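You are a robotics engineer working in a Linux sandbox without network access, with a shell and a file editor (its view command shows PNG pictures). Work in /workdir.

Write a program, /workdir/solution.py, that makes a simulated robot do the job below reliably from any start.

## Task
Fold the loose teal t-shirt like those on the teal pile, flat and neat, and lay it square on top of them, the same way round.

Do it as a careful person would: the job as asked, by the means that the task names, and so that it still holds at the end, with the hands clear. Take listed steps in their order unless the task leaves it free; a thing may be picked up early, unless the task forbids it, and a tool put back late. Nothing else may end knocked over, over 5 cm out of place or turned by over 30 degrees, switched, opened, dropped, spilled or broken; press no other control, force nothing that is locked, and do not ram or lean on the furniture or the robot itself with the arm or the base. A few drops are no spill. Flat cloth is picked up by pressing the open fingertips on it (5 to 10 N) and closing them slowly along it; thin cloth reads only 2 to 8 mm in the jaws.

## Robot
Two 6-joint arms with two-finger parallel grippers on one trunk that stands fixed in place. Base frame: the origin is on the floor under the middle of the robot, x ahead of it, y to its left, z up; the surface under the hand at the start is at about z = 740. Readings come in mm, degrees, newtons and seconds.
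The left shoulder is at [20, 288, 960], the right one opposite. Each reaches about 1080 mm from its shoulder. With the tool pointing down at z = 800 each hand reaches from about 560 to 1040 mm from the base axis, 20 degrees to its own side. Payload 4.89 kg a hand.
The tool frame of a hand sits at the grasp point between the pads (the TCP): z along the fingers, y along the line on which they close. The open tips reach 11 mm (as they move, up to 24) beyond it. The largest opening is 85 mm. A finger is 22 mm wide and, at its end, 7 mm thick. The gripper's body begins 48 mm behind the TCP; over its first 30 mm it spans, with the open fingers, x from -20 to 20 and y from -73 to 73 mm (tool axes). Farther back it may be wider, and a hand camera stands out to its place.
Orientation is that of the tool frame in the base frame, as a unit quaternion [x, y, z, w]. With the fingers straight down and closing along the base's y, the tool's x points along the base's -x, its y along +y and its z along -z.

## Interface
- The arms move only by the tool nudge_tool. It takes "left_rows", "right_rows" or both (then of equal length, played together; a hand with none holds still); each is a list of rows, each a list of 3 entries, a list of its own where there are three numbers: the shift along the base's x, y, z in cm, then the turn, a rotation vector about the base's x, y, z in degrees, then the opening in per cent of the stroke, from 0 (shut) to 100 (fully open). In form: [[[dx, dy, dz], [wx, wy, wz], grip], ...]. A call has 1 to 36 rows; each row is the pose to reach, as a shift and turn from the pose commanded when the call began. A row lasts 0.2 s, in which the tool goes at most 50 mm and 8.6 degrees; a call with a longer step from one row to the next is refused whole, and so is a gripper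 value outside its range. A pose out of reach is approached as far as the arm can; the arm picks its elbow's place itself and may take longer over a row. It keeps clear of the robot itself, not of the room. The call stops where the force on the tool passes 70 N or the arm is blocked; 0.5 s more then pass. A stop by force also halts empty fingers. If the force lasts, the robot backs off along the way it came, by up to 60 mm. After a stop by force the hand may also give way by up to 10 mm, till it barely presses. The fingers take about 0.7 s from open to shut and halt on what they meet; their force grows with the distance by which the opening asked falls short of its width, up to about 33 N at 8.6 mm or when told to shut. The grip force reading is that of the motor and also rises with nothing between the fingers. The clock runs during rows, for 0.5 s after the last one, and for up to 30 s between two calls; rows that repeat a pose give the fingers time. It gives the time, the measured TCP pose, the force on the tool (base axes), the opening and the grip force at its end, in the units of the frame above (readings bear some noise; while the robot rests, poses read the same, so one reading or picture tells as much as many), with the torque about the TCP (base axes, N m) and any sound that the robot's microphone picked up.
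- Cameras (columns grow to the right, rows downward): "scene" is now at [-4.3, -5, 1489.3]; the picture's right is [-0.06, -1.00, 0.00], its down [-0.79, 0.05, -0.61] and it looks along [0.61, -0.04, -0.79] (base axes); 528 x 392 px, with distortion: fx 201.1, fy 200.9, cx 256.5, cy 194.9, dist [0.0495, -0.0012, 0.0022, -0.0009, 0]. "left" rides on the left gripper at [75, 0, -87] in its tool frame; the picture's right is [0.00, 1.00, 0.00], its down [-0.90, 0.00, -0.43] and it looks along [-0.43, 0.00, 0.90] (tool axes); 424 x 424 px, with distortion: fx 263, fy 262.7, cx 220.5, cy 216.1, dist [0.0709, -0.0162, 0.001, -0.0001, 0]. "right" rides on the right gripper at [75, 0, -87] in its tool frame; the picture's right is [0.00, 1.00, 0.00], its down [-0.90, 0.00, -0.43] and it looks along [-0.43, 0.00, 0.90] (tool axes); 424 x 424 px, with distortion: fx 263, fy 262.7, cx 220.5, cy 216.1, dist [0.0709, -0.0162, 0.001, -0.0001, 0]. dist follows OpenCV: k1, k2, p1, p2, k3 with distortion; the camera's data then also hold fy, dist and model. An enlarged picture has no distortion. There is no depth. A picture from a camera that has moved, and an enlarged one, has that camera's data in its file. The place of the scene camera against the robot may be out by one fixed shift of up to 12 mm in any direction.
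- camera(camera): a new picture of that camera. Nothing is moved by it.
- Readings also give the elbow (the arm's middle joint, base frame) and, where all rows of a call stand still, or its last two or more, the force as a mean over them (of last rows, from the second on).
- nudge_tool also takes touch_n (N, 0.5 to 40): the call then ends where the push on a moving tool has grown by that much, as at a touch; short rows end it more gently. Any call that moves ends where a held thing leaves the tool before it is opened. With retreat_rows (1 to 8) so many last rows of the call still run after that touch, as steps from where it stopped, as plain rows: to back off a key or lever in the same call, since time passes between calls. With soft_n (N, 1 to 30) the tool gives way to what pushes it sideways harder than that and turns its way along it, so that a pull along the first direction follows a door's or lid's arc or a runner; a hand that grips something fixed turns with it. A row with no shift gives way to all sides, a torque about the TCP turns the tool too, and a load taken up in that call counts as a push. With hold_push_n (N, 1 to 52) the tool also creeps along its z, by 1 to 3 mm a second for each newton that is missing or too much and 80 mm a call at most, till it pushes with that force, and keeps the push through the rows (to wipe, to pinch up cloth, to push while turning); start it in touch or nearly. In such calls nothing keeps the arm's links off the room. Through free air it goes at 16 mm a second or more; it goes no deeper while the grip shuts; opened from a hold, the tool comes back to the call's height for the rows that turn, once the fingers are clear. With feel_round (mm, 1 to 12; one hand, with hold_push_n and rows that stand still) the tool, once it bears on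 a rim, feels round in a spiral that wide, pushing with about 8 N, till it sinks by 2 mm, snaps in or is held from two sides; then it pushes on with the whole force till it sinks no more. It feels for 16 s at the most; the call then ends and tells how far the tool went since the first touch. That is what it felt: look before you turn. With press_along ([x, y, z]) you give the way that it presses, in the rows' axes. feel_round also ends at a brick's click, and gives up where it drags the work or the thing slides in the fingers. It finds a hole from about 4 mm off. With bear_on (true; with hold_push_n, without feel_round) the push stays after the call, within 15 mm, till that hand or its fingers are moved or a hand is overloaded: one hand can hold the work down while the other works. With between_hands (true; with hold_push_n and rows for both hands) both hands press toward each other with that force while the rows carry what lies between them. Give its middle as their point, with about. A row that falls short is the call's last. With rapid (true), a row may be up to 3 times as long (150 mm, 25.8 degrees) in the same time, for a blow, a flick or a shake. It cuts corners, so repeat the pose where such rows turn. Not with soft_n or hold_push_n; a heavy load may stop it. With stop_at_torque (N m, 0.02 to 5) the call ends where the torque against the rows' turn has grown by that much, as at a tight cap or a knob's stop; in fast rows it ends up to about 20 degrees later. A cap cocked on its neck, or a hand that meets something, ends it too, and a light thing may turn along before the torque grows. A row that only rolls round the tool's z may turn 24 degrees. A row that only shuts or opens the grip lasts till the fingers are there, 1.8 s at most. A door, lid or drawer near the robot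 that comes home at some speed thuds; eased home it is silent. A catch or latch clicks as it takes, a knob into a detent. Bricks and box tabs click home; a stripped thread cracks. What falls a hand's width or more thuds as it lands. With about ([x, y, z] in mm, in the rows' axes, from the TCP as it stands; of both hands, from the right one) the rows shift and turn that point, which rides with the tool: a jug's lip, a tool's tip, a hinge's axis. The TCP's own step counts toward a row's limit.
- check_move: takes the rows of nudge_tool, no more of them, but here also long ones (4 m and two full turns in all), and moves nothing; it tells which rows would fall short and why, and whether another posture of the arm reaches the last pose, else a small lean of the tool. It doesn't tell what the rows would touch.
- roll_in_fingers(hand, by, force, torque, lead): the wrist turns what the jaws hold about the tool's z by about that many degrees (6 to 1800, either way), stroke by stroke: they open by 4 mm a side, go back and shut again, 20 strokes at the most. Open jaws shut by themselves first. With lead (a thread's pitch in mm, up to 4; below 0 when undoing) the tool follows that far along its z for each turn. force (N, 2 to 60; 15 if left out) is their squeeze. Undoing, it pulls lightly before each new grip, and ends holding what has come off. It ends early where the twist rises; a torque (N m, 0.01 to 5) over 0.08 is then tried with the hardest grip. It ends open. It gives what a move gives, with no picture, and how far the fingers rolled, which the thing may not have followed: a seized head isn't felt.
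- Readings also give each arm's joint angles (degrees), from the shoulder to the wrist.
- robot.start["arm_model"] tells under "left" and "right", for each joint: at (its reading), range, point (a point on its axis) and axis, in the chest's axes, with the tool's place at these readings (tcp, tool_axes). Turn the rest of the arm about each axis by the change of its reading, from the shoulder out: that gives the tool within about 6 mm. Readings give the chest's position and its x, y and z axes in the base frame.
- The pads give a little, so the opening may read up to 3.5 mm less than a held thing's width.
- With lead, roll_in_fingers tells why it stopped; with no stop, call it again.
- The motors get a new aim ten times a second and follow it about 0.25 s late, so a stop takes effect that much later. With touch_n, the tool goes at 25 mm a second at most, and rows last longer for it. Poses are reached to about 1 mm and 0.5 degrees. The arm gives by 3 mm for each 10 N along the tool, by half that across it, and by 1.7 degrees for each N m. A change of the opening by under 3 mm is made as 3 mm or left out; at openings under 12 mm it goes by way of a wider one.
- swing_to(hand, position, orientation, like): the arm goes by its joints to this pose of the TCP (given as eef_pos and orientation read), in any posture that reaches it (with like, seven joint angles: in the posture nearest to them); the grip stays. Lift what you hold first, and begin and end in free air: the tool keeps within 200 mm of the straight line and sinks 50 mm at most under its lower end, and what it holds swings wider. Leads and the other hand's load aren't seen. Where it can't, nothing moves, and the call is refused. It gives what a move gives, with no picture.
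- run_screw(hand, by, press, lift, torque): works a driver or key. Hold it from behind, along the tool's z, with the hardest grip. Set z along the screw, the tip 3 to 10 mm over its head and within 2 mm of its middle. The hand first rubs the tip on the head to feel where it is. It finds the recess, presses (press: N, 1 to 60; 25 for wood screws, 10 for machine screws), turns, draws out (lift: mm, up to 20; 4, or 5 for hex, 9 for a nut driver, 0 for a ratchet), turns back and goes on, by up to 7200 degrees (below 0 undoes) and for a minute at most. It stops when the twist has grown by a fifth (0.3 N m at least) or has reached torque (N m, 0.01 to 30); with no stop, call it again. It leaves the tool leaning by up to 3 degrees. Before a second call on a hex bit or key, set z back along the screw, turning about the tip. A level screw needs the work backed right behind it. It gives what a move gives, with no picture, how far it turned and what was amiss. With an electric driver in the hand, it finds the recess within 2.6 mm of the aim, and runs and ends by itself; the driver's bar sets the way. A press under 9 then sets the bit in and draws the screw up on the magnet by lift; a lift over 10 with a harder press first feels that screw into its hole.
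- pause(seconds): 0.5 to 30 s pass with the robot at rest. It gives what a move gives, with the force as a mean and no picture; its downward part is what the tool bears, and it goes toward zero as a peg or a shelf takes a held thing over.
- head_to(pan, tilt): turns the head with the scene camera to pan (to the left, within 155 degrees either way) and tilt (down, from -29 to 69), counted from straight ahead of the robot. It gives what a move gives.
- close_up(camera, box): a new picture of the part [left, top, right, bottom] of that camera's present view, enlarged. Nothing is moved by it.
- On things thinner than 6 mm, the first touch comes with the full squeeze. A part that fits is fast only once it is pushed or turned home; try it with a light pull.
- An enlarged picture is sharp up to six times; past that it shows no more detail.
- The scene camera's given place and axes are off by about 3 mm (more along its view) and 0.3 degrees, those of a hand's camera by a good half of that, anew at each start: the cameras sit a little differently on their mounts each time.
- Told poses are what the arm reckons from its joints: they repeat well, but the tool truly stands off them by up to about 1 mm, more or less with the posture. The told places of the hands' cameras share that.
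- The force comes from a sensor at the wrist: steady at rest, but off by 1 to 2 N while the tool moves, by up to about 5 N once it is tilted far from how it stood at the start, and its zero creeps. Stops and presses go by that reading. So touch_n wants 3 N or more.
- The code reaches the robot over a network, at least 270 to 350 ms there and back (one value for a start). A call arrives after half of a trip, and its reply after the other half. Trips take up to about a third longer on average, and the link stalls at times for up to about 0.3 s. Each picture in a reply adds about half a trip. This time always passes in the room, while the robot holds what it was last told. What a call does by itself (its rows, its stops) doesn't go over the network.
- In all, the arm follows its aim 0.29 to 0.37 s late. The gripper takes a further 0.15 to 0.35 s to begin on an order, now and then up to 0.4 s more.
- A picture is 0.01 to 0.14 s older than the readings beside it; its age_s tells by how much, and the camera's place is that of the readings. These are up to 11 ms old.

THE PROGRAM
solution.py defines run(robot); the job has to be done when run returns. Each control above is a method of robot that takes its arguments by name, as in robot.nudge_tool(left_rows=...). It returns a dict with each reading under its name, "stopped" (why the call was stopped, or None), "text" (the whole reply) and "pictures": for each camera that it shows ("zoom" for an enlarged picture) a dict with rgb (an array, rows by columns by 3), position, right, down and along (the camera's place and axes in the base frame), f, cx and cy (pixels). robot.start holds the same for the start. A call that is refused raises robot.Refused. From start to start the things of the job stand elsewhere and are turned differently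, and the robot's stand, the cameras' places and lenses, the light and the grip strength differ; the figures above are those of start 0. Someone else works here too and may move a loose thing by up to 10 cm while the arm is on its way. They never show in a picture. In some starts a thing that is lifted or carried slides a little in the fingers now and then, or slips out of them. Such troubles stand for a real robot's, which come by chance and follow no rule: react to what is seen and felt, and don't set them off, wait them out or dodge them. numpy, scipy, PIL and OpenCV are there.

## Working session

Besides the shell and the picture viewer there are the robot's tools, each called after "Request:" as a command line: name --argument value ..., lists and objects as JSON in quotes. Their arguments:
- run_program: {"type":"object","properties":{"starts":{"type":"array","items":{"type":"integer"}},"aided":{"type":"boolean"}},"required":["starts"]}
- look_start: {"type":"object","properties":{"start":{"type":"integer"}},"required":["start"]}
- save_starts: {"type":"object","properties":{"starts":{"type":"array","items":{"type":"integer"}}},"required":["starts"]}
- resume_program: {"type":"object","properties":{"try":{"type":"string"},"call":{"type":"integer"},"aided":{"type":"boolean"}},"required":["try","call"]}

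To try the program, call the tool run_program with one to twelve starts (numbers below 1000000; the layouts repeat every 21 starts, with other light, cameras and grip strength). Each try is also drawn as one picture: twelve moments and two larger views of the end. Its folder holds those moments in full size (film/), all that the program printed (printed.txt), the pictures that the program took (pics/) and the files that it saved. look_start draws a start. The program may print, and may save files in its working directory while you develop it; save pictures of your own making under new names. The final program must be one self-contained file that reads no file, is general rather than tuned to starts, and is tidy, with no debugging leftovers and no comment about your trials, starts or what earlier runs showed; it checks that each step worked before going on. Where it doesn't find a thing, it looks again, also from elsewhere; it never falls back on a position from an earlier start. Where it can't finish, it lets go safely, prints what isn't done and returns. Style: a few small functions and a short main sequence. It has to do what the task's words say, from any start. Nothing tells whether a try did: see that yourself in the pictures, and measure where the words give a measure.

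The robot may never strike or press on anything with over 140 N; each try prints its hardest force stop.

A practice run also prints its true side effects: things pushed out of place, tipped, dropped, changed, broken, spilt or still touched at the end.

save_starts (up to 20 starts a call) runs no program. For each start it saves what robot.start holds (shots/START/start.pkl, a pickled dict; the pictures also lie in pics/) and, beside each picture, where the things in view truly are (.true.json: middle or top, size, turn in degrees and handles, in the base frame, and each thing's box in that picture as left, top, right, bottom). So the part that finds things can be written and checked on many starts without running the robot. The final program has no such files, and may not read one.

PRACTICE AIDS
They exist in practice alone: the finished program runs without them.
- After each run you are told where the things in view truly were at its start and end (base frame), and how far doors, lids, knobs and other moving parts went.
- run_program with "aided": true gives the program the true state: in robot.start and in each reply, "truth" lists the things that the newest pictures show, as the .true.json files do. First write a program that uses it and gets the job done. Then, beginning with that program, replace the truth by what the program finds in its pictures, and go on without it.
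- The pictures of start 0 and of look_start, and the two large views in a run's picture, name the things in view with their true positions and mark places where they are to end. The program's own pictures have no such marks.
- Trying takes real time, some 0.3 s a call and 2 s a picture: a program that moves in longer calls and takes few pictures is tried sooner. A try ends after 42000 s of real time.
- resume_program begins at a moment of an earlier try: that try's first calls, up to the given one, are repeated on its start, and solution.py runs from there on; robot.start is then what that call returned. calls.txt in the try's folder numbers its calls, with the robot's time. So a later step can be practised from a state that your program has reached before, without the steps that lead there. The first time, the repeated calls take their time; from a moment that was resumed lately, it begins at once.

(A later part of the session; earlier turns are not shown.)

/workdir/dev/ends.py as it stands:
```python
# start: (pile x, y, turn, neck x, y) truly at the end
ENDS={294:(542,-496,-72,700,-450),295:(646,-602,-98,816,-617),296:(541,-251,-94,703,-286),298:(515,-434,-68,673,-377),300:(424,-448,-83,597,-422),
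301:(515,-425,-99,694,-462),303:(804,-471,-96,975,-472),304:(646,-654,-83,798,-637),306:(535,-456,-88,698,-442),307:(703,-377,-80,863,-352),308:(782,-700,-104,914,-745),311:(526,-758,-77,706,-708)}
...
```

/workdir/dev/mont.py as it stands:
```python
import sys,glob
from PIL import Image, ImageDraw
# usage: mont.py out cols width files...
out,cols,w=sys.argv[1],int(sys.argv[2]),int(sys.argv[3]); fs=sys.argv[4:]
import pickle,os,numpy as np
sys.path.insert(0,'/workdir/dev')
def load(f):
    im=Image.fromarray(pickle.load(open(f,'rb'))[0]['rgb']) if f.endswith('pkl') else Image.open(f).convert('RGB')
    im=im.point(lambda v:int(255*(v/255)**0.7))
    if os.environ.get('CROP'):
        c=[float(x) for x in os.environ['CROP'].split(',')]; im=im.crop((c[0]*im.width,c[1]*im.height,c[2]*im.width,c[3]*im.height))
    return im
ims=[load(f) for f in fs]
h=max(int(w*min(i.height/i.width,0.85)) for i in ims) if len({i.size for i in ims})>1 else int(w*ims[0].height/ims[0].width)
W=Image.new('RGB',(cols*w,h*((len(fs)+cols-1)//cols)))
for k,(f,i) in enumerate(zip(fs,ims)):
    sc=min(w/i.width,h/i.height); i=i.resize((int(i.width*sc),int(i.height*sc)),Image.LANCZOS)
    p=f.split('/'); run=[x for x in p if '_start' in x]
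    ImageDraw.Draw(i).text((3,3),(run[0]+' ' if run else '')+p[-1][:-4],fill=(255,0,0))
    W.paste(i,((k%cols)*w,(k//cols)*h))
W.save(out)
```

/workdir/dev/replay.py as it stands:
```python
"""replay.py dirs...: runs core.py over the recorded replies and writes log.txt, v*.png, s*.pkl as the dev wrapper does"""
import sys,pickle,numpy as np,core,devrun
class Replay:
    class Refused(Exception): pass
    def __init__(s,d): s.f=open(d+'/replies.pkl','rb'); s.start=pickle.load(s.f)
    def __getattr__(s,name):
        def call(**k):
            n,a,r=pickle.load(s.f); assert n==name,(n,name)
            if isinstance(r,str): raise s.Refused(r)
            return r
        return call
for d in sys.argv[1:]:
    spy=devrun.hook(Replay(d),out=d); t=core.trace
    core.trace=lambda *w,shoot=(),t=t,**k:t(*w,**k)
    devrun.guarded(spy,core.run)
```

Request:
run_program --starts '[316,318,320,323,325,326,329,330,331,332,333,334]'

```text
start 316: the program ran to its end; ended at 252 s after 80 calls; force stops 0; side effects: none; picture: runs/020_start316/film.png
truly, at the start (base frame, mm): loose teal t-shirt middle [648.0, -296.0, 781.0], its own corners (two of the hem, then the upper outer ends) [[511.0, -254.0, 742.0], [648.0, -277.0, 741.0], [563.0, -374.0, 743.0], [577.0, -218.0, 741.0]], the middle of its top edge [788.0, -303.0, 749.0], 13% lying open; folded teal t-shirt middle [649.0, -605.0, 769.0], turned -99.0 degrees; folded teal t-shirt middle [665.0, -604.0, 749.0], turned -101.0 degrees
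truly, at the end (base frame, mm): loose teal t-shirt middle [636.0, -605.0, 792.0], its own corners (two of the hem, then the upper outer ends) [[790.0, -574.0, 786.0], [763.0, -649.0, 789.0], [643.0, -673.0, 788.0], [731.0, -645.0, 800.0]], the middle of its top edge [807.0, -650.0, 781.0], 28% lying open; white piano key middle [512.0, 450.0, 746.0], turned -89.0 degrees; white piano key middle [512.0, 500.0, 746.0], turned -89.0 degrees; folded teal t-shirt middle [647.0, -601.0, 769.0], turned -98.0 degrees; white piano key middle [512.0, 550.0, 746.0], turned -88.0 degrees

start 318: the program ran to its end; ended at 187 s after 60 calls; force stops 0; side effects: none; picture: runs/020_start318/film.png
truly, at the start (base frame, mm): loose teal t-shirt middle [594.0, -65.0, 781.0], its own corners (two of the hem, then the upper outer ends) [[469.0, 4.0, 742.0], [598.0, -47.0, 741.0], [495.0, -123.0, 743.0], [541.0, 26.0, 741.0]], the middle of its top edge [730.0, -101.0, 749.0], 13% lying open; folded teal t-shirt middle [609.0, -361.0, 769.0], turned -71.0 degrees; folded teal t-shirt middle [620.0, -354.0, 749.0], turned -74.0 degrees; grey key cover middle [565.0, 650.0, 747.0], turned 0.0 degrees
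truly, at the end (base frame, mm): loose teal t-shirt middle [596.0, -368.0, 792.0], its own corners (two of the hem, then the upper outer ends) [[711.0, -286.0, 784.0], [710.0, -374.0, 796.0], [686.0, -391.0, 790.0], [685.0, -353.0, 785.0]], the middle of its top edge [774.0, -325.0, 781.0], 29% lying open; folded teal t-shirt middle [609.0, -361.0, 769.0], turned -71.0 degrees

start 320: the program ran to its end; ended at 221 s after 71 calls; force stops 0; side effects: none; picture: runs/020_start320/film.png
truly, at the start (base frame, mm): loose teal t-shirt middle [550.0, -35.0, 781.0], its own corners (two of the hem, then the upper outer ends) [[412.0, 3.0, 742.0], [549.0, -16.0, 741.0], [467.0, -115.0, 743.0], [477.0, 41.0, 741.0]], the middle of its top edge [690.0, -37.0, 749.0], 13% lying open; folded teal t-shirt middle [581.0, -515.0, 769.0], turned -95.0 degrees; folded teal t-shirt middle [597.0, -519.0, 749.0], turned -97.0 degrees
truly, at the end (base frame, mm): loose teal t-shirt middle [563.0, -519.0, 792.0], its own corners (two of the hem, then the upper outer ends) [[688.0, -520.0, 787.0], [662.0, -584.0, 802.0], [636.0, -604.0, 794.0], [666.0, -524.0, 784.0]], the middle of its top edge [745.0, -535.0, 781.0], 29% lying open; folded teal t-shirt middle [573.0, -512.0, 769.0], turned -96.0 degrees

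start 323: the program ran to its end; ended at 217 s after 70 calls; force stops 0; side effects: none; picture: runs/020_start323/film.png
truly, at the start (base frame, mm): loose teal t-shirt middle [776.0, -107.0, 781.0], its own corners (two of the hem, then the upper outer ends) [[669.0, -13.0, 742.0], [784.0, -91.0, 741.0], [667.0, -144.0, 743.0], [744.0, -7.0, 741.0]], the middle of its top edge [901.0, -171.0, 749.0], 13% lying open; folded teal t-shirt middle [749.0, -503.0, 769.0], turned -75.0 degrees; folded teal t-shirt middle [761.0, -492.0, 749.0], turned -77.0 degrees
truly, at the end (base frame, mm): loose teal t-shirt middle [726.0, -511.0, 791.0], its own corners (two of the hem, then the upper outer ends) [[852.0, -429.0, 785.0], [862.0, -553.0, 784.0], [823.0, -483.0, 785.0], [826.0, -474.0, 801.0]], the middle of its top edge [903.0, -467.0, 781.0], 29% lying open; folded teal t-shirt middle [738.0, -501.0, 769.0], turned -75.0 degrees

start 325: the program ran to its end; ended at 214 s after 70 calls; force stops 0; side effects: none; picture: runs/020_start325/film.png
truly, at the start (base frame, mm): loose teal t-shirt middle [647.0, -178.0, 781.0], its own corners (two of the hem, then the upper outer ends) [[505.0, -194.0, 742.0], [640.0, -162.0, 741.0], [600.0, -284.0, 743.0], [552.0, -135.0, 741.0]], the middle of its top edge [779.0, -130.0, 749.0], 13% lying open; folded teal t-shirt middle [658.0, -656.0, 769.0], turned -82.0 degrees; folded teal t-shirt middle [672.0, -642.0, 749.0], turned -85.0 degrees
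truly, at the end (base frame, mm): loose teal t-shirt middle [636.0, -659.0, 793.0], its own corners (two of the hem, then the upper outer ends) [[736.0, -633.0, 803.0], [741.0, -713.0, 797.0], [738.0, -699.0, 790.0], [739.0, -640.0, 805.0]], the middle of its top edge [810.0, -626.0, 781.0], 28% lying open; white piano key middle [462.0, 500.0, 746.0], turned -89.0 degrees; white piano key middle [462.0, 550.0, 746.0], turned -89.0 degrees; folded teal t-shirt middle [647.0, -653.0, 769.0], turned -83.0 degrees; grey key cover middle [615.0, 450.0, 747.0], turned 0.0 degrees

start 326: the program ran to its end; ended at 219 s after 71 calls; force stops 0; side effects: none; picture: runs/020_start326/film.png
truly, at the start (base frame, mm): loose teal t-shirt middle [490.0, -112.0, 781.0], its own corners (two of the hem, then the upper outer ends) [[364.0, -45.0, 742.0], [494.0, -94.0, 741.0], [391.0, -172.0, 743.0], [436.0, -22.0, 741.0]], the middle of its top edge [626.0, -147.0, 749.0], 13% lying open; folded teal t-shirt middle [561.0, -574.0, 769.0], turned -79.0 degrees; folded teal t-shirt middle [574.0, -560.0, 749.0], turned -82.0 degrees
truly, at the end (base frame, mm): loose teal t-shirt middle [535.0, -575.0, 793.0], its own corners (two of the hem, then the upper outer ends) [[641.0, -510.0, 799.0], [668.0, -593.0, 793.0], [632.0, -621.0, 795.0], [570.0, -519.0, 790.0]], the middle of its top edge [710.0, -536.0, 781.0], 28% lying open; grey key cover middle [465.0, 500.0, 747.0], turned 0.0 degrees; folded teal t-shirt middle [553.0, -574.0, 769.0], turned -78.0 degrees; white piano key middle [312.0, 550.0, 746.0], turned -89.0 degrees

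start 329: the program ran to its end; ended at 254 s after 80 calls; force stops 0; side effects: none; picture: runs/020_start329/film.png
truly, at the start (base frame, mm): loose teal t-shirt middle [716.0, -364.0, 781.0], its own corners (two of the hem, then the upper outer ends) [[588.0, -303.0, 742.0], [719.0, -346.0, 741.0], [621.0, -429.0, 743.0], [658.0, -277.0, 741.0]], the middle of its top edge [854.0, -392.0, 749.0], 13% lying open
truly, at the end (base frame, mm): loose teal t-shirt middle [782.0, -704.0, 792.0], its own corners (two of the hem, then the upper outer ends) [[907.0, -689.0, 787.0], [862.0, -774.0, 795.0], [871.0, -768.0, 792.0], [876.0, -705.0, 790.0]], the middle of its top edge [972.0, -740.0, 778.0], 29% lying open; white piano key middle [562.0, 400.0, 746.0], turned -89.0 degrees; white piano key middle [562.0, 450.0, 746.0], turned -89.0 degrees; white piano key middle [562.0, 500.0, 746.0], turned -88.0 degrees; folded teal t-shirt middle [790.0, -699.0, 769.0], turned -102.0 degrees; white piano key middle [562.0, 550.0, 746.0], turned -91.0 degrees

start 330: the program ran to its end; ended at 209 s after 71 calls; force stops 0; side effects: none; picture: runs/020_start330/film.png
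truly, at the start (base frame, mm): loose teal t-shirt middle [583.0, -49.0, 781.0], its own corners (two of the hem, then the upper outer ends) [[443.0, -19.0, 742.0], [581.0, -31.0, 741.0], [505.0, -134.0, 743.0], [506.0, 23.0, 741.0]], the middle of its top edge [723.0, -44.0, 749.0], 13% lying open; folded teal t-shirt middle [600.0, -364.0, 769.0], turned -102.0 degrees; folded teal t-shirt middle [616.0, -361.0, 749.0], turned -105.0 degrees
truly, at the end (base frame, mm): loose teal t-shirt middle [582.0, -359.0, 792.0], its own corners (two of the hem, then the upper outer ends) [[709.0, -374.0, 794.0], [671.0, -431.0, 789.0], [616.0, -433.0, 791.0], [653.0, -346.0, 790.0]], the middle of its top edge [767.0, -396.0, 781.0], 29% lying open; folded teal t-shirt middle [602.0, -363.0, 769.0], turned -100.0 degrees

start 331: the program ran to its end; ended at 222 s after 70 calls; force stops 0; side effects: none; picture: runs/020_start331/film.png
truly, at the start (base frame, mm): loose teal t-shirt middle [758.0, 23.0, 781.0], its own corners (two of the hem, then the upper outer ends) [[616.0, 39.0, 742.0], [755.0, 41.0, 741.0], [690.0, -69.0, 743.0], [674.0, 87.0, 741.0]], the middle of its top edge [897.0, 43.0, 749.0], 13% lying open; folded teal t-shirt middle [706.0, -456.0, 769.0], turned -76.0 degrees; folded teal t-shirt middle [718.0, -445.0, 749.0], turned -78.0 degrees
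truly, at the end (base frame, mm): loose teal t-shirt middle [679.0, -461.0, 792.0], its own corners (two of the hem, then the upper outer ends) [[784.0, -396.0, 792.0], [787.0, -488.0, 787.0], [792.0, -485.0, 783.0], [778.0, -432.0, 803.0]], the middle of its top edge [867.0, -416.0, 781.0], 30% lying open; folded teal t-shirt middle [697.0, -452.0, 769.0], turned -77.0 degrees

start 332: the program ran to its end; ended at 916 s after 351 calls; force stops 0; side effects: none; picture: runs/020_start332/film.png
truly, at the start (base frame, mm): loose teal t-shirt middle [602.0, -390.0, 781.0], its own corners (two of the hem, then the upper outer ends) [[476.0, -324.0, 742.0], [605.0, -372.0, 741.0], [504.0, -451.0, 743.0], [547.0, -301.0, 741.0]], the middle of its top edge [739.0, -424.0, 749.0], 13% lying open; folded teal t-shirt middle [532.0, -759.0, 769.0], turned -78.0 degrees; folded teal t-shirt middle [544.0, -746.0, 749.0], turned -80.0 degrees
truly, at the end (base frame, mm): loose teal t-shirt middle [608.0, 291.0, 781.0], its own corners (two of the hem, then the upper outer ends) [[684.0, 302.0, 774.0], [639.0, 173.0, 781.0], [594.0, 215.0, 756.0], [781.0, 278.0, 750.0]], the middle of its top edge [717.0, 252.0, 746.0], 16% lying open; white piano key middle [412.0, 400.0, 746.0], turned -89.0 degrees; white piano key middle [412.0, 450.0, 746.0], turned -88.0 degrees; white piano key middle [412.0, 350.0, 746.0], turned -89.0 degrees; white piano key middle [412.0, 500.0, 746.0], turned -91.0 degrees; grey key cover middle [565.0, 300.0, 747.0], turned 0.0 degrees; white piano key middle [412.0, 550.0, 746.0], turned -91.0 degrees; red piano case middle [581.0, 532.0, 766.0], turned -90.0 degrees
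Trouble: the right hand cannot reach [573. 125. 772.]
Trouble: the shirt did not open out
Trouble: the right hand cannot reach [591. 120. 772.]
Trouble: the lowest corner of the shirt could not be taken
Not done: the shirt does not lie neatly folded on the pile.

start 333: the program ran to its end; ended at 187 s after 60 calls; force stops 0; side effects: none; picture: runs/020_start333/film.png
truly, at the start (base frame, mm): loose teal t-shirt middle [557.0, 32.0, 781.0], its own corners (two of the hem, then the upper outer ends) [[424.0, 82.0, 742.0], [558.0, 51.0, 741.0], [468.0, -41.0, 743.0], [492.0, 114.0, 741.0]], the middle of its top edge [697.0, 17.0, 749.0], 13% lying open; folded teal t-shirt middle [489.0, -365.0, 769.0], turned -84.0 degrees; folded teal t-shirt middle [503.0, -353.0, 749.0], turned -86.0 degrees; grey key cover middle [515.0, 750.0, 747.0], turned 0.0 degrees
truly, at the end (base frame, mm): loose teal t-shirt middle [466.0, -378.0, 792.0], its own corners (two of the hem, then the upper outer ends) [[599.0, -334.0, 795.0], [574.0, -445.0, 798.0], [511.0, -451.0, 788.0], [578.0, -363.0, 801.0]], the middle of its top edge [645.0, -386.0, 781.0], 28% lying open; folded teal t-shirt middle [489.0, -365.0, 769.0], turned -84.0 degrees

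start 334: the program ran to its end; ended at 181 s after 60 calls; force stops 0; side effects: none; picture: runs/020_start334/film.png
truly, at the start (base frame, mm): loose teal t-shirt middle [574.0, -6.0, 781.0], its own corners (two of the hem, then the upper outer ends) [[450.0, 66.0, 742.0], [578.0, 12.0, 741.0], [473.0, -62.0, 743.0], [523.0, 86.0, 741.0]], the middle of its top edge [709.0, -44.0, 749.0], 13% lying open; folded teal t-shirt middle [545.0, -379.0, 769.0], turned -93.0 degrees; folded teal t-shirt middle [562.0, -380.0, 749.0], turned -96.0 degrees
truly, at the end (base frame, mm): loose teal t-shirt middle [528.0, -381.0, 792.0], its own corners (two of the hem, then the upper outer ends) [[664.0, -347.0, 789.0], [625.0, -452.0, 798.0], [621.0, -429.0, 789.0], [639.0, -379.0, 802.0]], the middle of its top edge [711.0, -399.0, 781.0], 29% lying open; folded teal t-shirt middle [545.0, -379.0, 769.0], turned -93.0 degrees
```

```bash
cd /workdir/dev
cat >> ends.py <<'E'
ENDS.update({316:(647,-601,-98,807,-650),318:(609,-361,-71,774,-325),320:(573,-512,-96,745,-535),323:(738,-501,-75,903,-467),325:(647,-653,-83,810,-626),326:(553,-574,-78,710,-536),
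329:(790,-699,-102,972,-740),330:(602,-363,-100,767,-396),331:(697,-452,-77,867,-416),333:(489,-365,-84,645,-386),334:(545,-379,-93,711,-399)})
E
sed -i "s/    n=int(d.split('start')\[1\]); x,y,t,nx,ny=ENDS\[n\]/    n=int(d.split('start')[1])\n    if n not in ENDS: continue\n    x,y,t,nx,ny=ENDS[n]/" end.py
cmp core.py core_v16.py; python end.py 020; python replay.py ../runs/020_start* 2>&1 | tail
```

```text
316 along -182  183 across -147  154 size 365 x 301 neck [165. -26.] print [([8.0, -16.0], 3.1)] camera [-143.  -22.]
318 along -185  186 across -155  152 size 371 x 307 neck [168. -20.] print [([8.0, -6.0], 0.5)] camera [-140.   49.]
320 along -177  194 across -149  147 size 371 x 296 neck [173.  -5.] print [([19.0, -5.0], 2.3)] camera [-139.  -18.]
323 along -186  184 across -159  149 size 369 x 308 neck [168. -10.] print [([4.0, -6.0], 4.8)] camera [-138.   34.]
325 along -177  191 across -152  153 size 369 x 306 neck [165.   7.] print [([13.0, 5.0], 4.9)] camera [-138.   14.]
326 along -188  180 across -141  151 size 368 x 292 neck [161.   5.] print [([2.0, 2.0], 5.7)] camera [-141.   26.]
329 along -181  198 across -147  139 size 379 x 286 neck [187.  -2.] print [([31.0, -1.0], 5.9)] camera [-174.  -26.]
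330 along -190  181 across -145  149 size 371 x 294 neck [168.  -4.] print [([12.0, 2.0], -0.1)] camera [-148.  -27.]
331 along -188  194 across -148  146 size 382 x 294 neck [174.  -3.] print [([19.0, -0.0], 3.6)] camera [-138.   29.]
333 along -200  168 across -158  150 size 368 x 309 neck [153. -37.] print [([-4.0, -6.0], 0.2)] camera [-149.   16.]
334 along -189  185 across -154  157 size 374 x 310 neck [167. -11.] print [([13.0, -8.0], -2.1)] camera [-145.   -9.]
Trouble: the right hand cannot reach [573. 125. 772.]
Trouble: the shirt did not open out
Trouble: the right hand cannot reach [591. 120. 772.]
Trouble: the lowest corner of the shirt could not be taken
Not done: the shirt does not lie neatly folded on the pile.
```

View /tmp/a.png

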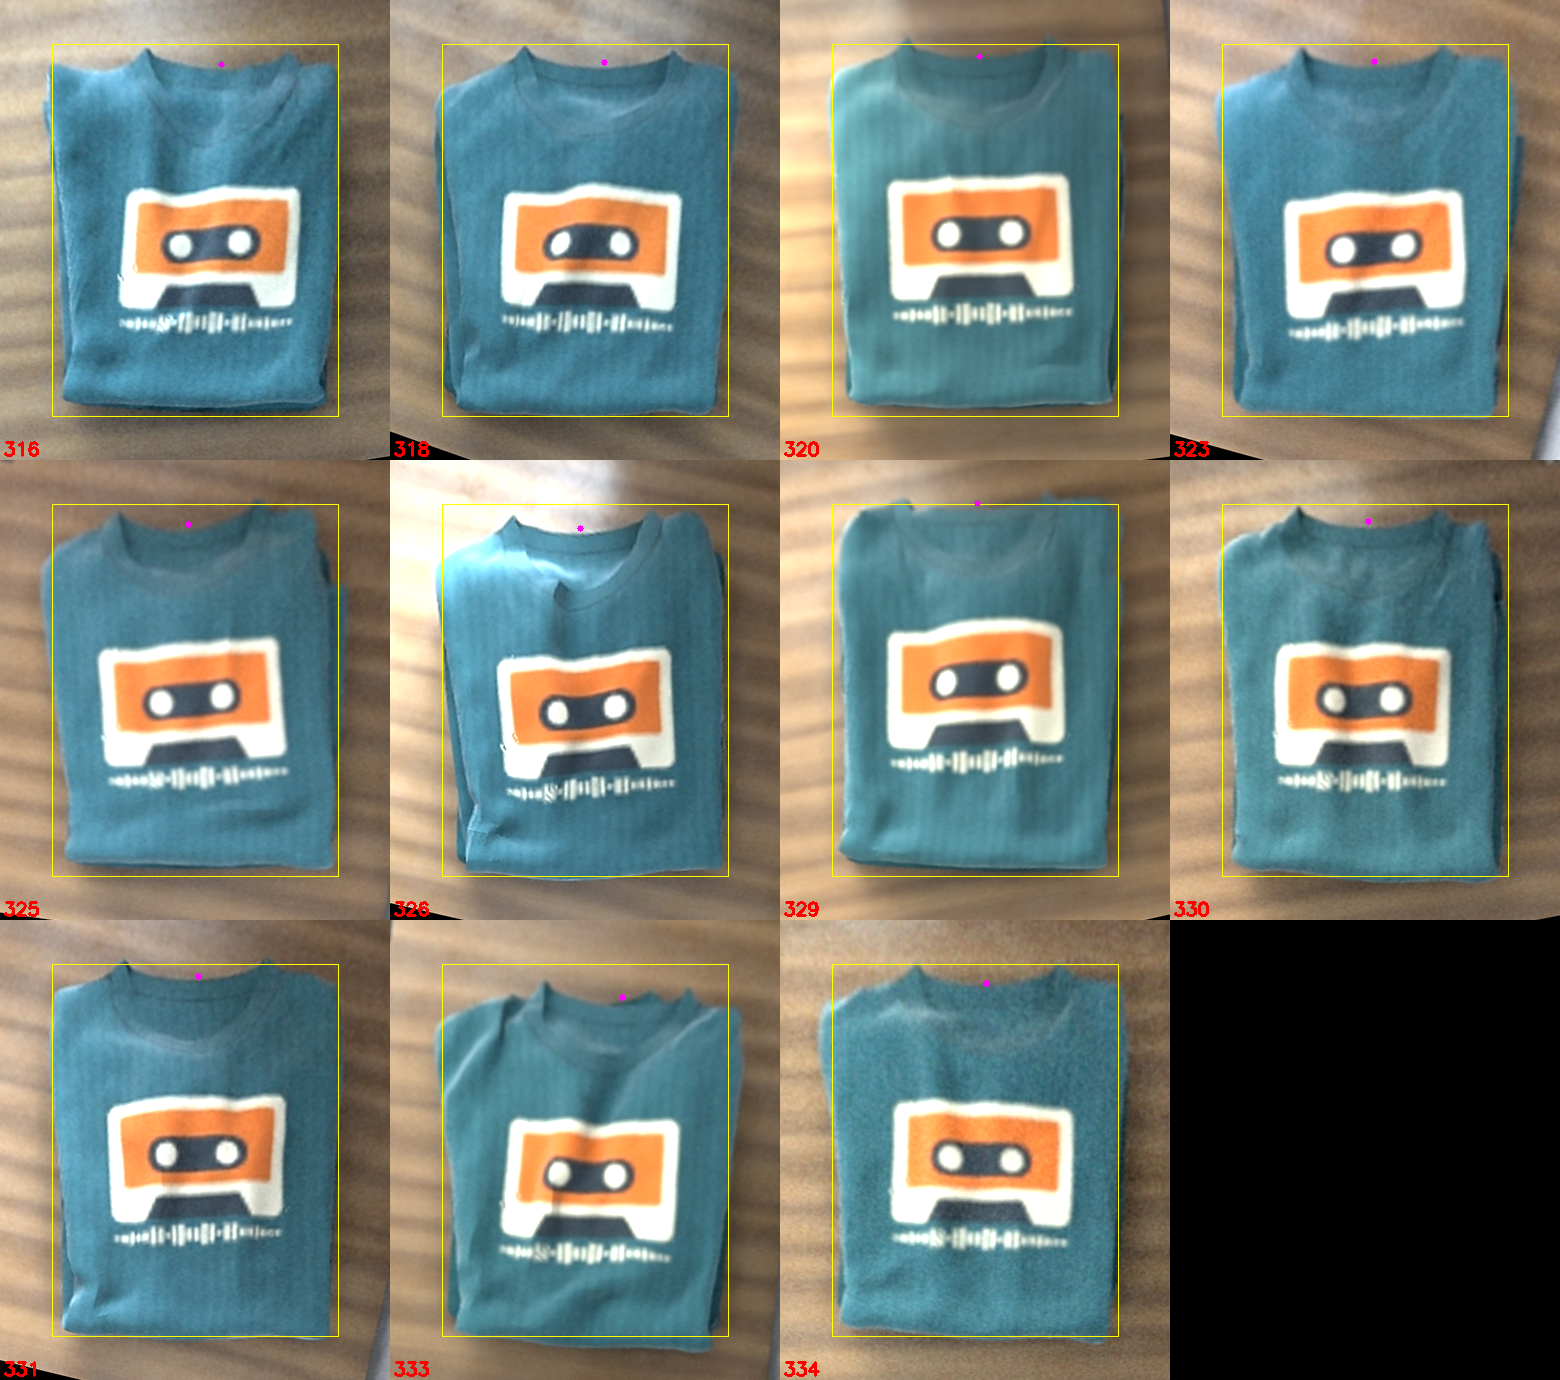

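```bash
cd /workdir/dev; grep -v '\]   \. ' ../runs/020_start332/log.txt | cut -c1-220
```

```text
[0 0s 0] table (-11.33223, Table(near=275, far=995, right=-1045, left=155))
[3 3s 0] pile Frame([ 529. -759.],12.0) Frame([ 532. -758.],11.6) 0.64
[3 3s 0] survey 348.62
[6 8s 0] tip [ 472.3 -334.2] [ 472. -340.]
[13 25s 0] lowest [ 679.1  -54.8 1025.5] [ 684.7  -50.2 1026.3]
[15 32s 0] took
[15 32s 0] span 699.57
[18 38s 0] diagonal [  0  15  35  60  90 125 165 200 340 370 360 340 325 310 290 265 235 185 140  35] 1599.75 {'left': 54.0625, 'right': 185.9375} 327.17
[22 50s 1] cuff [ -92.6 -339.5] Frame([ 528. -491.],121.7) 0.93
[25 61s 1] hanging 648.81
[29 73s 1] spread Frame([ 724. -594.],95.7) 17.38
[29 73s 1] hem [ 686.7 -150. ] [array([-170.,  223.]), array([-182.,  228.]), array([-199.,  226.]), array([-213.,  225.])]
[32 85s 1] hanging 618.01
[33 90s 1] laid Frame([ 444. -545.],87.8) 604.91
[37 96s 1] both sides Frame([ 445. -559.],86.2) 619.25
[37 96s 1] one side Frame([ 430. -557.],86.6) 0.44
[37 96s 1] near edge [11. 14. 17. 19. 19. 17. 12.  2.] 132.20 1.22
[40 109s 1] flap
[44 115s 1] both sides Frame([ 445. -541.],86.8) 0.00
[44 115s 1] strip [[-116.0, -120.0, -120.0, -122.0, -128.0, -135.0, -138.0], [113.0, 113.0, 116.0, 119.0, 122.0, 128.0, 141.0]]
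[44 115s 1] half Frame([ 469. -121.],266.8) 371.58 45.84
[46 127s 1] TROUBLE the right hand cannot reach [573. 125. 772.]
[54 150s 1] pile Frame([ 530. -759.],11.9) Frame([ 532. -758.],11.6) 0.63
[54 150s 1] survey 830.44
[57 156s 2] tip [ 368.  -198.2] [ 326.5 -135. ]
[64 175s 2] lowest [ 645.6  -10.7 1056.1] [ 649.7  -14.9 1061.1]
[66 184s 2] took
[66 184s 2] span 659.80
[72 196s 2] lowest [ 660.3  -60.5 1061. ] [ 660.4  -50.3 1061.8]
[74 203s 2] took
[74 203s 2] span 666.01
[77 209s 2] diagonal [  0  10  60 115 170 225 265 235 270 325 370 350 320 300 270 240 195 130  85] 1587.50 {'left': 99.0625, 'right': 209.0625} 306.12
[85 227s 2] lowest [ 580.    34.5 1051.6] [ 579.7   30.2 1055.6]
[87 236s 2] took
[87 236s 2] span 668.66
[90 244s 2] diagonal [  0  30  75 125 170 215 260 305 300 315 305 285 270 250 225 195 160 140 130   0] 1538.25 {'left': 110.625, 'right': 151.875} 295.00
[94 256s 2] cuff [-147.4 -278.6] Frame([ 416. -387.],111.7) 0.78
[102 278s 2] lowest [ 664.1  -79.3 1026.2] [ 668.   -78.2 1030.9]
[110 292s 3] lowest [ 664.8  -65.2 1036.4] [ 664.9  -70.3 1036.6]
[112 300s 3] took
[112 300s 3] span 693.13
[115 307s 3] diagonal [  0  30  55  90 120 155 195 225 265 275 295 285 265 240 220 180 140  85  55  30] 1316.50 {'left': 79.0625, 'right': 106.5625} 266.54
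[123 325s 3] lowest [ 629.8   60.3 1050.5] [ 629.7   60.7 1050.4]
[125 330s 3] took
[125 330s 3] span 677.11
[128 338s 3] diagonal [  0   0  45  85 125 160 200 240 270 285 280 260 240 215 190 150 115  60  65   0] 1230.00 {'left': 73.75, 'right': 95.9375} 258.63
[136 356s 3] lowest [ 610.1  -94.6 1035.9] [ 609.6  -98.4 1035.8]
[138 362s 3] took
[138 362s 3] span 694.54
[141 369s 3] diagonal [  0   0  40  75 105 140 180 215 255 285 280 265 245 225 205 170 135  85  45   0] 1211.25 {'left': 62.1875, 'right': 115.3125} 253.63
[149 388s 3] lowest [ 624.1   79.3 1070.5] [ 628.1   78.9 1066.2]
[151 393s 3] took
[151 393s 3] span 663.22
[154 401s 3] diagonal [  0   5  45  75 110 150 180 220 255 280 280 260 245 225 200 165 135  85  50] 1213.50 {'left': 67.8125, 'right': 118.75} 253.73
[154 401s 3] TROUBLE the shirt did not open out
[161 419s 3] pile Frame([ 530. -759.],11.9) Frame([ 533. -758.],11.6) 0.63
[161 419s 3] survey 560.31
[164 426s 3] tip [503.8 -43.8] [501.8 -42.5]
[171 445s 4] lowest [ 684.4  -45.4 1016. ] [ 684.5  -45.4 1016. ]
[173 451s 4] took
[173 451s 4] span 710.13
[176 460s 4] diagonal [  0   0  30  70 100 135 175 360 385 380 370 355 345 325 310 295 245 215 145  60   0] 1743.50 {'left': 56.5625, 'right': 192.8125} 359.35
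[180 472s 4] cuff [-104.8 -280. ] Frame([ 587. -461.],132.6) 1.00
[183 485s 4] hanging 648.51
[187 497s 4] spread Frame([ 711. -564.],93.5) 1047.75
[193 510s 4] lowest [ 704.5   19.3 1016.2] [ 705.3   15.2 1016.2]
[195 519s 4] took
[195 519s 4] span 714.53
[198 526s 4] diagonal [  0   0  50 125 190 265 305 290 270 275 300 275 250 230 200 170 150  70  50] 1396.50 {'left': 99.375, 'right': 114.375} 276.67
[206 544s 4] lowest [ 625.  -123.8 1040.8] [ 563.7  -44.5 1046. ]
[211 550s 4] lowest [ 563.6  -49.9 1046.8] [ 559.8  -60.3 1055.5]
[213 559s 4] took
[213 559s 4] span 671.98
[216 566s 4] diagonal [  0   0  30  80 125 175 230 280 305 340 325 310 295 280 255 230 175 105 105] 1507.50 {'left': 65.625, 'right': 166.25} 306.47
[220 578s 4] cuff [-124.6 -340.2] Frame([ 482. -492.],119.3) 0.93
[223 592s 4] hanging 649.01
[227 605s 5] spread Frame([ 723. -591.],96.3) 36.81
[227 605s 5] hem [ 684.8 -150. ] [array([-174.,  213.]), array([-188.,  207.]), array([-202.,  206.]), array([-216.,  205.])]
[230 619s 5] hanging 620.81
[231 625s 5] laid Frame([ 444. -545.],87.8) 607.68
[235 631s 5] both sides Frame([ 453. -557.],86.9) 541.31
[235 631s 5] one side Frame([ 433. -555.],88.2) 41.81
[235 631s 5] near edge [12. 22. 29. 34. 34. 34. 31. 23.] 129.73 1.87
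[238 643s 5] flap
[242 650s 5] both sides Frame([ 436. -540.],84.9) 6.25
[242 650s 5] strip [[-121.0, -119.0, -115.0, -114.0, -110.0, -109.0, -110.0], [101.0, 105.0, 109.0, 115.0, 122.0, 131.0, 146.0]]
[242 650s 5] half Frame([ 473. -121.],264.9) 366.16 40.30
[244 664s 5] TROUBLE the right hand cannot reach [591. 120. 772.]
[252 688s 5] pile Frame([ 530. -759.],12.0) Frame([ 532. -758.],11.6) 0.63
[252 688s 5] survey 638.38
[255 694s 5] tip [366.9 -43.1] [356.5 -48. ]
[262 713s 6] lowest [ 603.7  -59.1 1045.8] [ 589.   -49.4 1056.7]
[264 721s 6] took
[264 721s 6] span 665.90
[267 728s 6] diagonal [  0  60  80 145 200 265 255 235 210 225 285 310 280 255 210 170 170 175  75] 1475.75 {'left': 121.5625, 'right': 169.6875} 257.10
[275 746s 6] lowest [ 589.1   73.3 1041.3] [ 585.3   73.7 1041.2]
[277 755s 6] took
[277 755s 6] span 686.69
[280 763s 6] diagonal [  0  20  80 145 200 260 325 320 295 270 265 240 220 195 165 150 180 185 180   0] 1526.00 {'left': 123.125, 'right': 181.5625} 265.59
[288 784s 6] lowest [ 585.1  -65.1 1006.7] [ 584.5  -50.  1010.8]
[296 798s 6] lowest [ 594.9  -40.5 1020.8] [ 584.8  -35.3 1021.1]
[304 814s 6] lowest [ 584.6  -54.9 1026.9] [ 579.4  -40.  1031.2]
[312 829s 6] lowest [ 605.1  -25.3 1016.1] [ 605.3  -20.3 1016.1]
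[314 838s 6] took
[314 838s 6] span 707.12
[317 847s 6] diagonal [585 585 475   0   0   0   0   0   0   0   0   0   0   0   0   0   0   0   0   0   0] 413.00 {'left': 237.8125, 'right': 0.0} 0.00
[325 865s 7] lowest [485.1 143.8 945. ] None
[336 883s 7] lowest [484.9 140.7 945. ] None
[347 902s 7] lowest [484.1 140.8 945.7] None
[347 902s 7] TROUBLE the lowest corner of the shirt could not be taken
[351 916s 7] END ok
```

View /workdir/runs/020_start332/film.png

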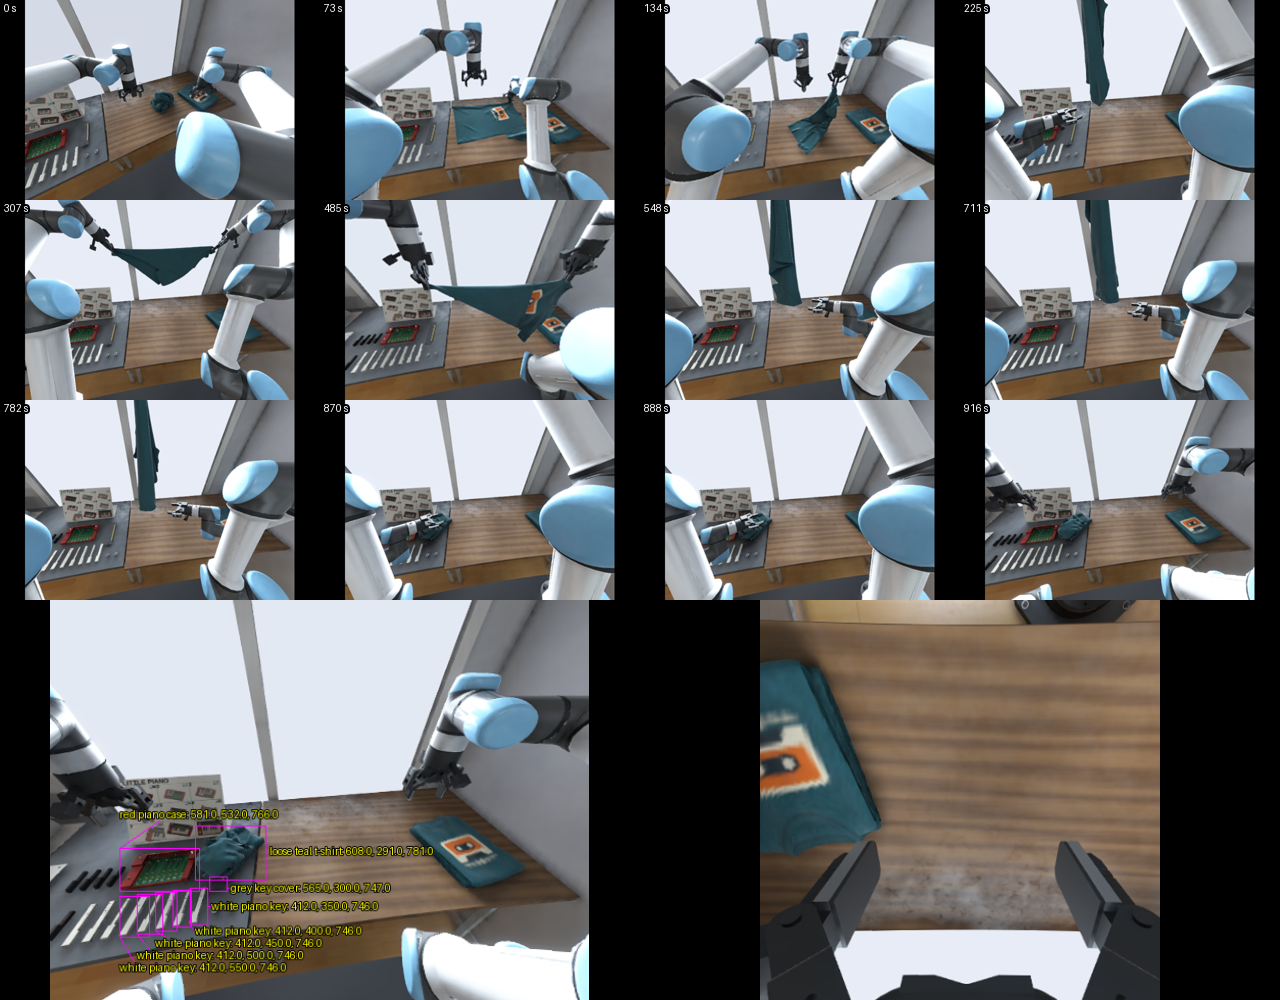

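```bash
cd /workdir/dev; L=../runs/020_start332/log.txt; grep -E '^\[(4[4-9]|24[2-5]|31[2-9]|32[0-2]|9[4-9]|18[0-9]) ' $L | cut -c1-330; grep -c 'left the tool' ../runs/0{12,13,14,15,20}_start*/log.txt | grep -v ':0'
```

```text
[44 115s 1] both sides Frame([ 445. -541.],86.8) 0.00
[44 115s 1] strip [[-116.0, -120.0, -120.0, -122.0, -128.0, -135.0, -138.0], [113.0, 113.0, 116.0, 119.0, 122.0, 128.0, 141.0]]
[44 115s 1] half Frame([ 469. -121.],266.8) 371.58 45.84
[45 123s 1]   . l[376, -477, 768, -31, -28, 47] w55.2 F[-2.3, -1.9, -1.8] r[534, -499, 765, 0, 6, -183] w53.6 F[-0.4, -0.3, 4.0]
[46 127s 1]   . l[378, -478, 768, -32, -28, 47] w4.8 F[-1.3, -1.4, 6.5] r[534, -498, 768, 1, 6, -183] w6.0 F[-1.0, 0.4, 8.5]
[46 127s 1] TROUBLE the right hand cannot reach [573. 125. 772.]
[47 134s 1]   . l[554, -132, 1162, -5, -5, 8] w0.0 F[-0.3, -0.9, -0.8] r[581, -354, 1165, 0, 1, -30] w4.8 F[0.2, -0.1, -1.5] !! stopped in row 30 (left hand): the held thing left the tool; the commanded pose is now the measured one
[48 138s 1]   . l[590, -65, 820, 0, 0, 0] w0.0 F[0.6, -0.9, -0.8] r[590, -325, 820, 0, 0, 0] w4.4 F[0.5, 0.1, 0.6]
[49 140s 1]   . l[590, -65, 820, 0, 0, 0] w84.9 F[0.2, -0.4, -0.8] r[590, -325, 820, 0, 0, 0] w85.1 F[0.2, 0.1, 0.1]
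[94 256s 2] cuff [-147.4 -278.6] Frame([ 416. -387.],111.7) 0.78
[95 261s 2]   . l[350, 184, 846, 0, 0, -50] w2.3 F[0.1, -1.2, -0.9] r[513, -292, 767, 0, 0, -68] w39.6 F[-0.2, -0.3, 3.2]
[96 264s 2]   . l[350, 184, 846, 0, 0, -50] w2.3 F[0.0, -1.2, -0.8] r[514, -292, 768, 0, 0, -68] w6.4 F[0.7, -0.1, 8.2]
[97 268s 2]   . l[400, 150, 1298, 0, 0, -90] w2.3 F[-0.3, -0.1, -1.8] r[400, -500, 1294, 0, 0, -90] w0.0 F[-0.2, 0.3, -0.4] !! stopped in row 16 (right hand): the held thing left the tool; the commanded pose is now the measured one
[98 275s 2]   . l[600, 0, 1723, 79, -42, -28] w2.3 F[0.5, -2.1, -1.9] r[529, -189, 1003, 41, 63, 57] w85.1 F[1.2, -2.1, 2.0]
[180 472s 4] cuff [-104.8 -280. ] Frame([ 587. -461.],132.6) 1.00
[181 476s 4]   . l[350, 185, 845, 0, 0, -50] w3.9 F[0.1, 0.1, -0.7] r[644, -337, 766, 0, 0, -47] w40.5 F[0.4, 0.1, 0.3]
[182 480s 4]   . l[350, 185, 845, 0, 0, -50] w3.9 F[0.2, -0.1, -0.7] r[644, -337, 766, 0, 0, -47] w3.9 F[0.7, -0.3, 6.3]
[183 485s 4]   . l[400, 149, 1298, 0, 0, -90] w3.9 F[-0.1, -2.8, -2.5] r[399, -500, 1294, 0, 0, -90] w3.7 F[0.3, 2.5, -1.2]
[183 485s 4] hanging 648.51
[184 491s 4]   . l[840, 149, 785, 36, 0, -90] w3.9 F[0.9, -0.5, 1.0] r[840, -502, 786, 0, 0, -90] w3.7 F[0.1, 1.2, -1.0]
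[185 492s 4]   . l[840, 149, 785, 36, 0, -90] w28.1 F[1.1, 0.6, 0.7] r[840, -502, 786, 0, 0, -90] w3.7 F[0.0, 0.3, -0.8]
[186 497s 4]   . l[547, -69, 1200, 2, -1, 0] w85.1 F[0.6, 0.1, -1.0] r[840, -502, 786, 0, 0, -90] w3.7 F[-0.1, 0.2, -0.6]
[187 497s 4] spread Frame([ 711. -564.],93.5) 1047.75
[188 506s 4]   . l[529, 189, 1003, 41, -63, -57] w85.1 F[0.9, -1.6, -2.0] r[600, 0, 1723, 80, 42, 28] w3.7 F[2.1, -1.3, 0.0]
[189 507s 4]   . l[529, 189, 1003, 41, -63, -57] w85.1 F[0.9, -1.7, -2.0] r[601, 0, 1723, 79, 42, 28] w3.7 F[2.1, -2.0, 0.0]
[242 650s 5] both sides Frame([ 436. -540.],84.9) 6.25
[242 650s 5] strip [[-121.0, -119.0, -115.0, -114.0, -110.0, -109.0, -110.0], [101.0, 105.0, 109.0, 115.0, 122.0, 131.0, 146.0]]
[242 650s 5] half Frame([ 473. -121.],264.9) 366.16 40.30
[243 658s 5]   . l[380, -470, 767, -33, -27, 45] w53.1 F[-2.6, -2.5, -2.1] r[532, -496, 766, -5, 6, -185] w53.6 F[0.2, 0.1, 0.8]
[244 664s 5]   . l[380, -470, 768, -33, -27, 44] w6.0 F[-2.4, -1.6, 7.6] r[533, -495, 768, -5, 6, -185] w6.9 F[-0.4, 0.2, 7.4]
[244 664s 5] TROUBLE the right hand cannot reach [591. 120. 772.]
[245 673s 5]   . l[590, -66, 1112, 0, 0, 0] w6.0 F[-0.4, -7.4, -0.9] r[590, -324, 1114, 0, 0, 0] w2.1 F[0.9, 6.9, -0.8]
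[312 829s 6] lowest [ 605.1  -25.3 1016.1] [ 605.3  -20.3 1016.1]
[313 832s 6]   . l[600, 0, 1723, 79, -42, -27] w3.9 F[0.4, -2.3, -1.7] r[614, -10, 1016, 48, 57, 50] w85.1 F[1.7, -1.8, 1.6]
[314 838s 6]   . l[600, 0, 1723, 79, -42, -27] w3.9 F[0.8, -2.6, -1.7] r[615, -10, 1016, 48, 57, 50] w1.2 F[1.4, -1.7, 1.4]
[314 838s 6] took
[314 838s 6] span 707.12
[315 843s 6]   . l[830, 155, 1330, 26, -23, -50] w3.9 F[0.8, -0.9, -2.6] r[829, -562, 1331, 32, 23, 50] w0.7 F[1.1, -0.8, 0.6]
[316 847s 6]   . l[830, 200, 1330, 26, -23, -50] w3.9 F[1.1, -0.8, -2.2] r[830, -607, 1330, 32, 23, 50] w0.7 F[1.3, -0.3, 0.6]
[317 847s 6] diagonal [585 585 475   0   0   0   0   0   0   0   0   0   0   0   0   0   0   0   0   0   0] 413.00 {'left': 237.8125, 'right': 0.0} 0.00
[318 853s 6]   . l[600, 339, 1142, 38, -46, -50] w3.9 F[1.4, -0.7, -1.7] r[600, 0, 1723, 79, 42, 28] w0.7 F[2.6, -1.4, 1.7]
[319 855s 6]   . l[600, 338, 1142, 38, -46, -50] w85.1 F[0.9, -0.7, -1.6] r[600, 0, 1723, 79, 42, 28] w0.7 F[2.3, -1.3, 1.6]
[320 858s 6]   . l[600, 338, 1142, 38, -46, -50] w85.1 F[1.1, -0.8, -1.3] r[600, 0, 1723, 79, 42, 28] w0.7 F[2.6, -1.4, 1.9]
[321 862s 6]   . l[530, 189, 1003, 41, -63, -57] w85.1 F[-0.1, -1.7, -1.9] r[600, 0, 1723, 80, 42, 28] w0.7 F[2.1, -1.5, 1.5]
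../runs/014_start275/log.txt:1
../runs/014_start279/log.txt:1
../runs/014_start287/log.txt:1
../runs/020_start332/log.txt:3
```

```bash
cd /workdir/dev; ls ../runs/020_start332/v*; python mont.py /tmp/a.png 3 520 ../runs/020_start332/v029* ../runs/020_start332/v044* ../runs/020_start332/v094* ../runs/020_start332/v180* ../runs/020_start332/v187* ../runs/020_start332/v242*
```

```text
../runs/020_start332/v003_survey.png
../runs/020_start332/v006_tip.png
../runs/020_start332/v022_cuff.png
../runs/020_start332/v029_spread.png
../runs/020_start332/v037_both_sides.png
../runs/020_start332/v037_one_side.png
../runs/020_start332/v044_both_sides.png
../runs/020_start332/v054_survey.png
../runs/020_start332/v057_tip.png
../runs/020_start332/v094_cuff.png
../runs/020_start332/v161_survey.png
../runs/020_start332/v164_tip.png
../runs/020_start332/v180_cuff.png
../runs/020_start332/v187_spread.png
../runs/020_start332/v220_cuff.png
../runs/020_start332/v227_spread.png
../runs/020_start332/v235_both_sides.png
../runs/020_start332/v235_one_side.png
../runs/020_start332/v242_both_sides.png
../runs/020_start332/v252_survey.png
../runs/020_start332/v255_tip.png
```

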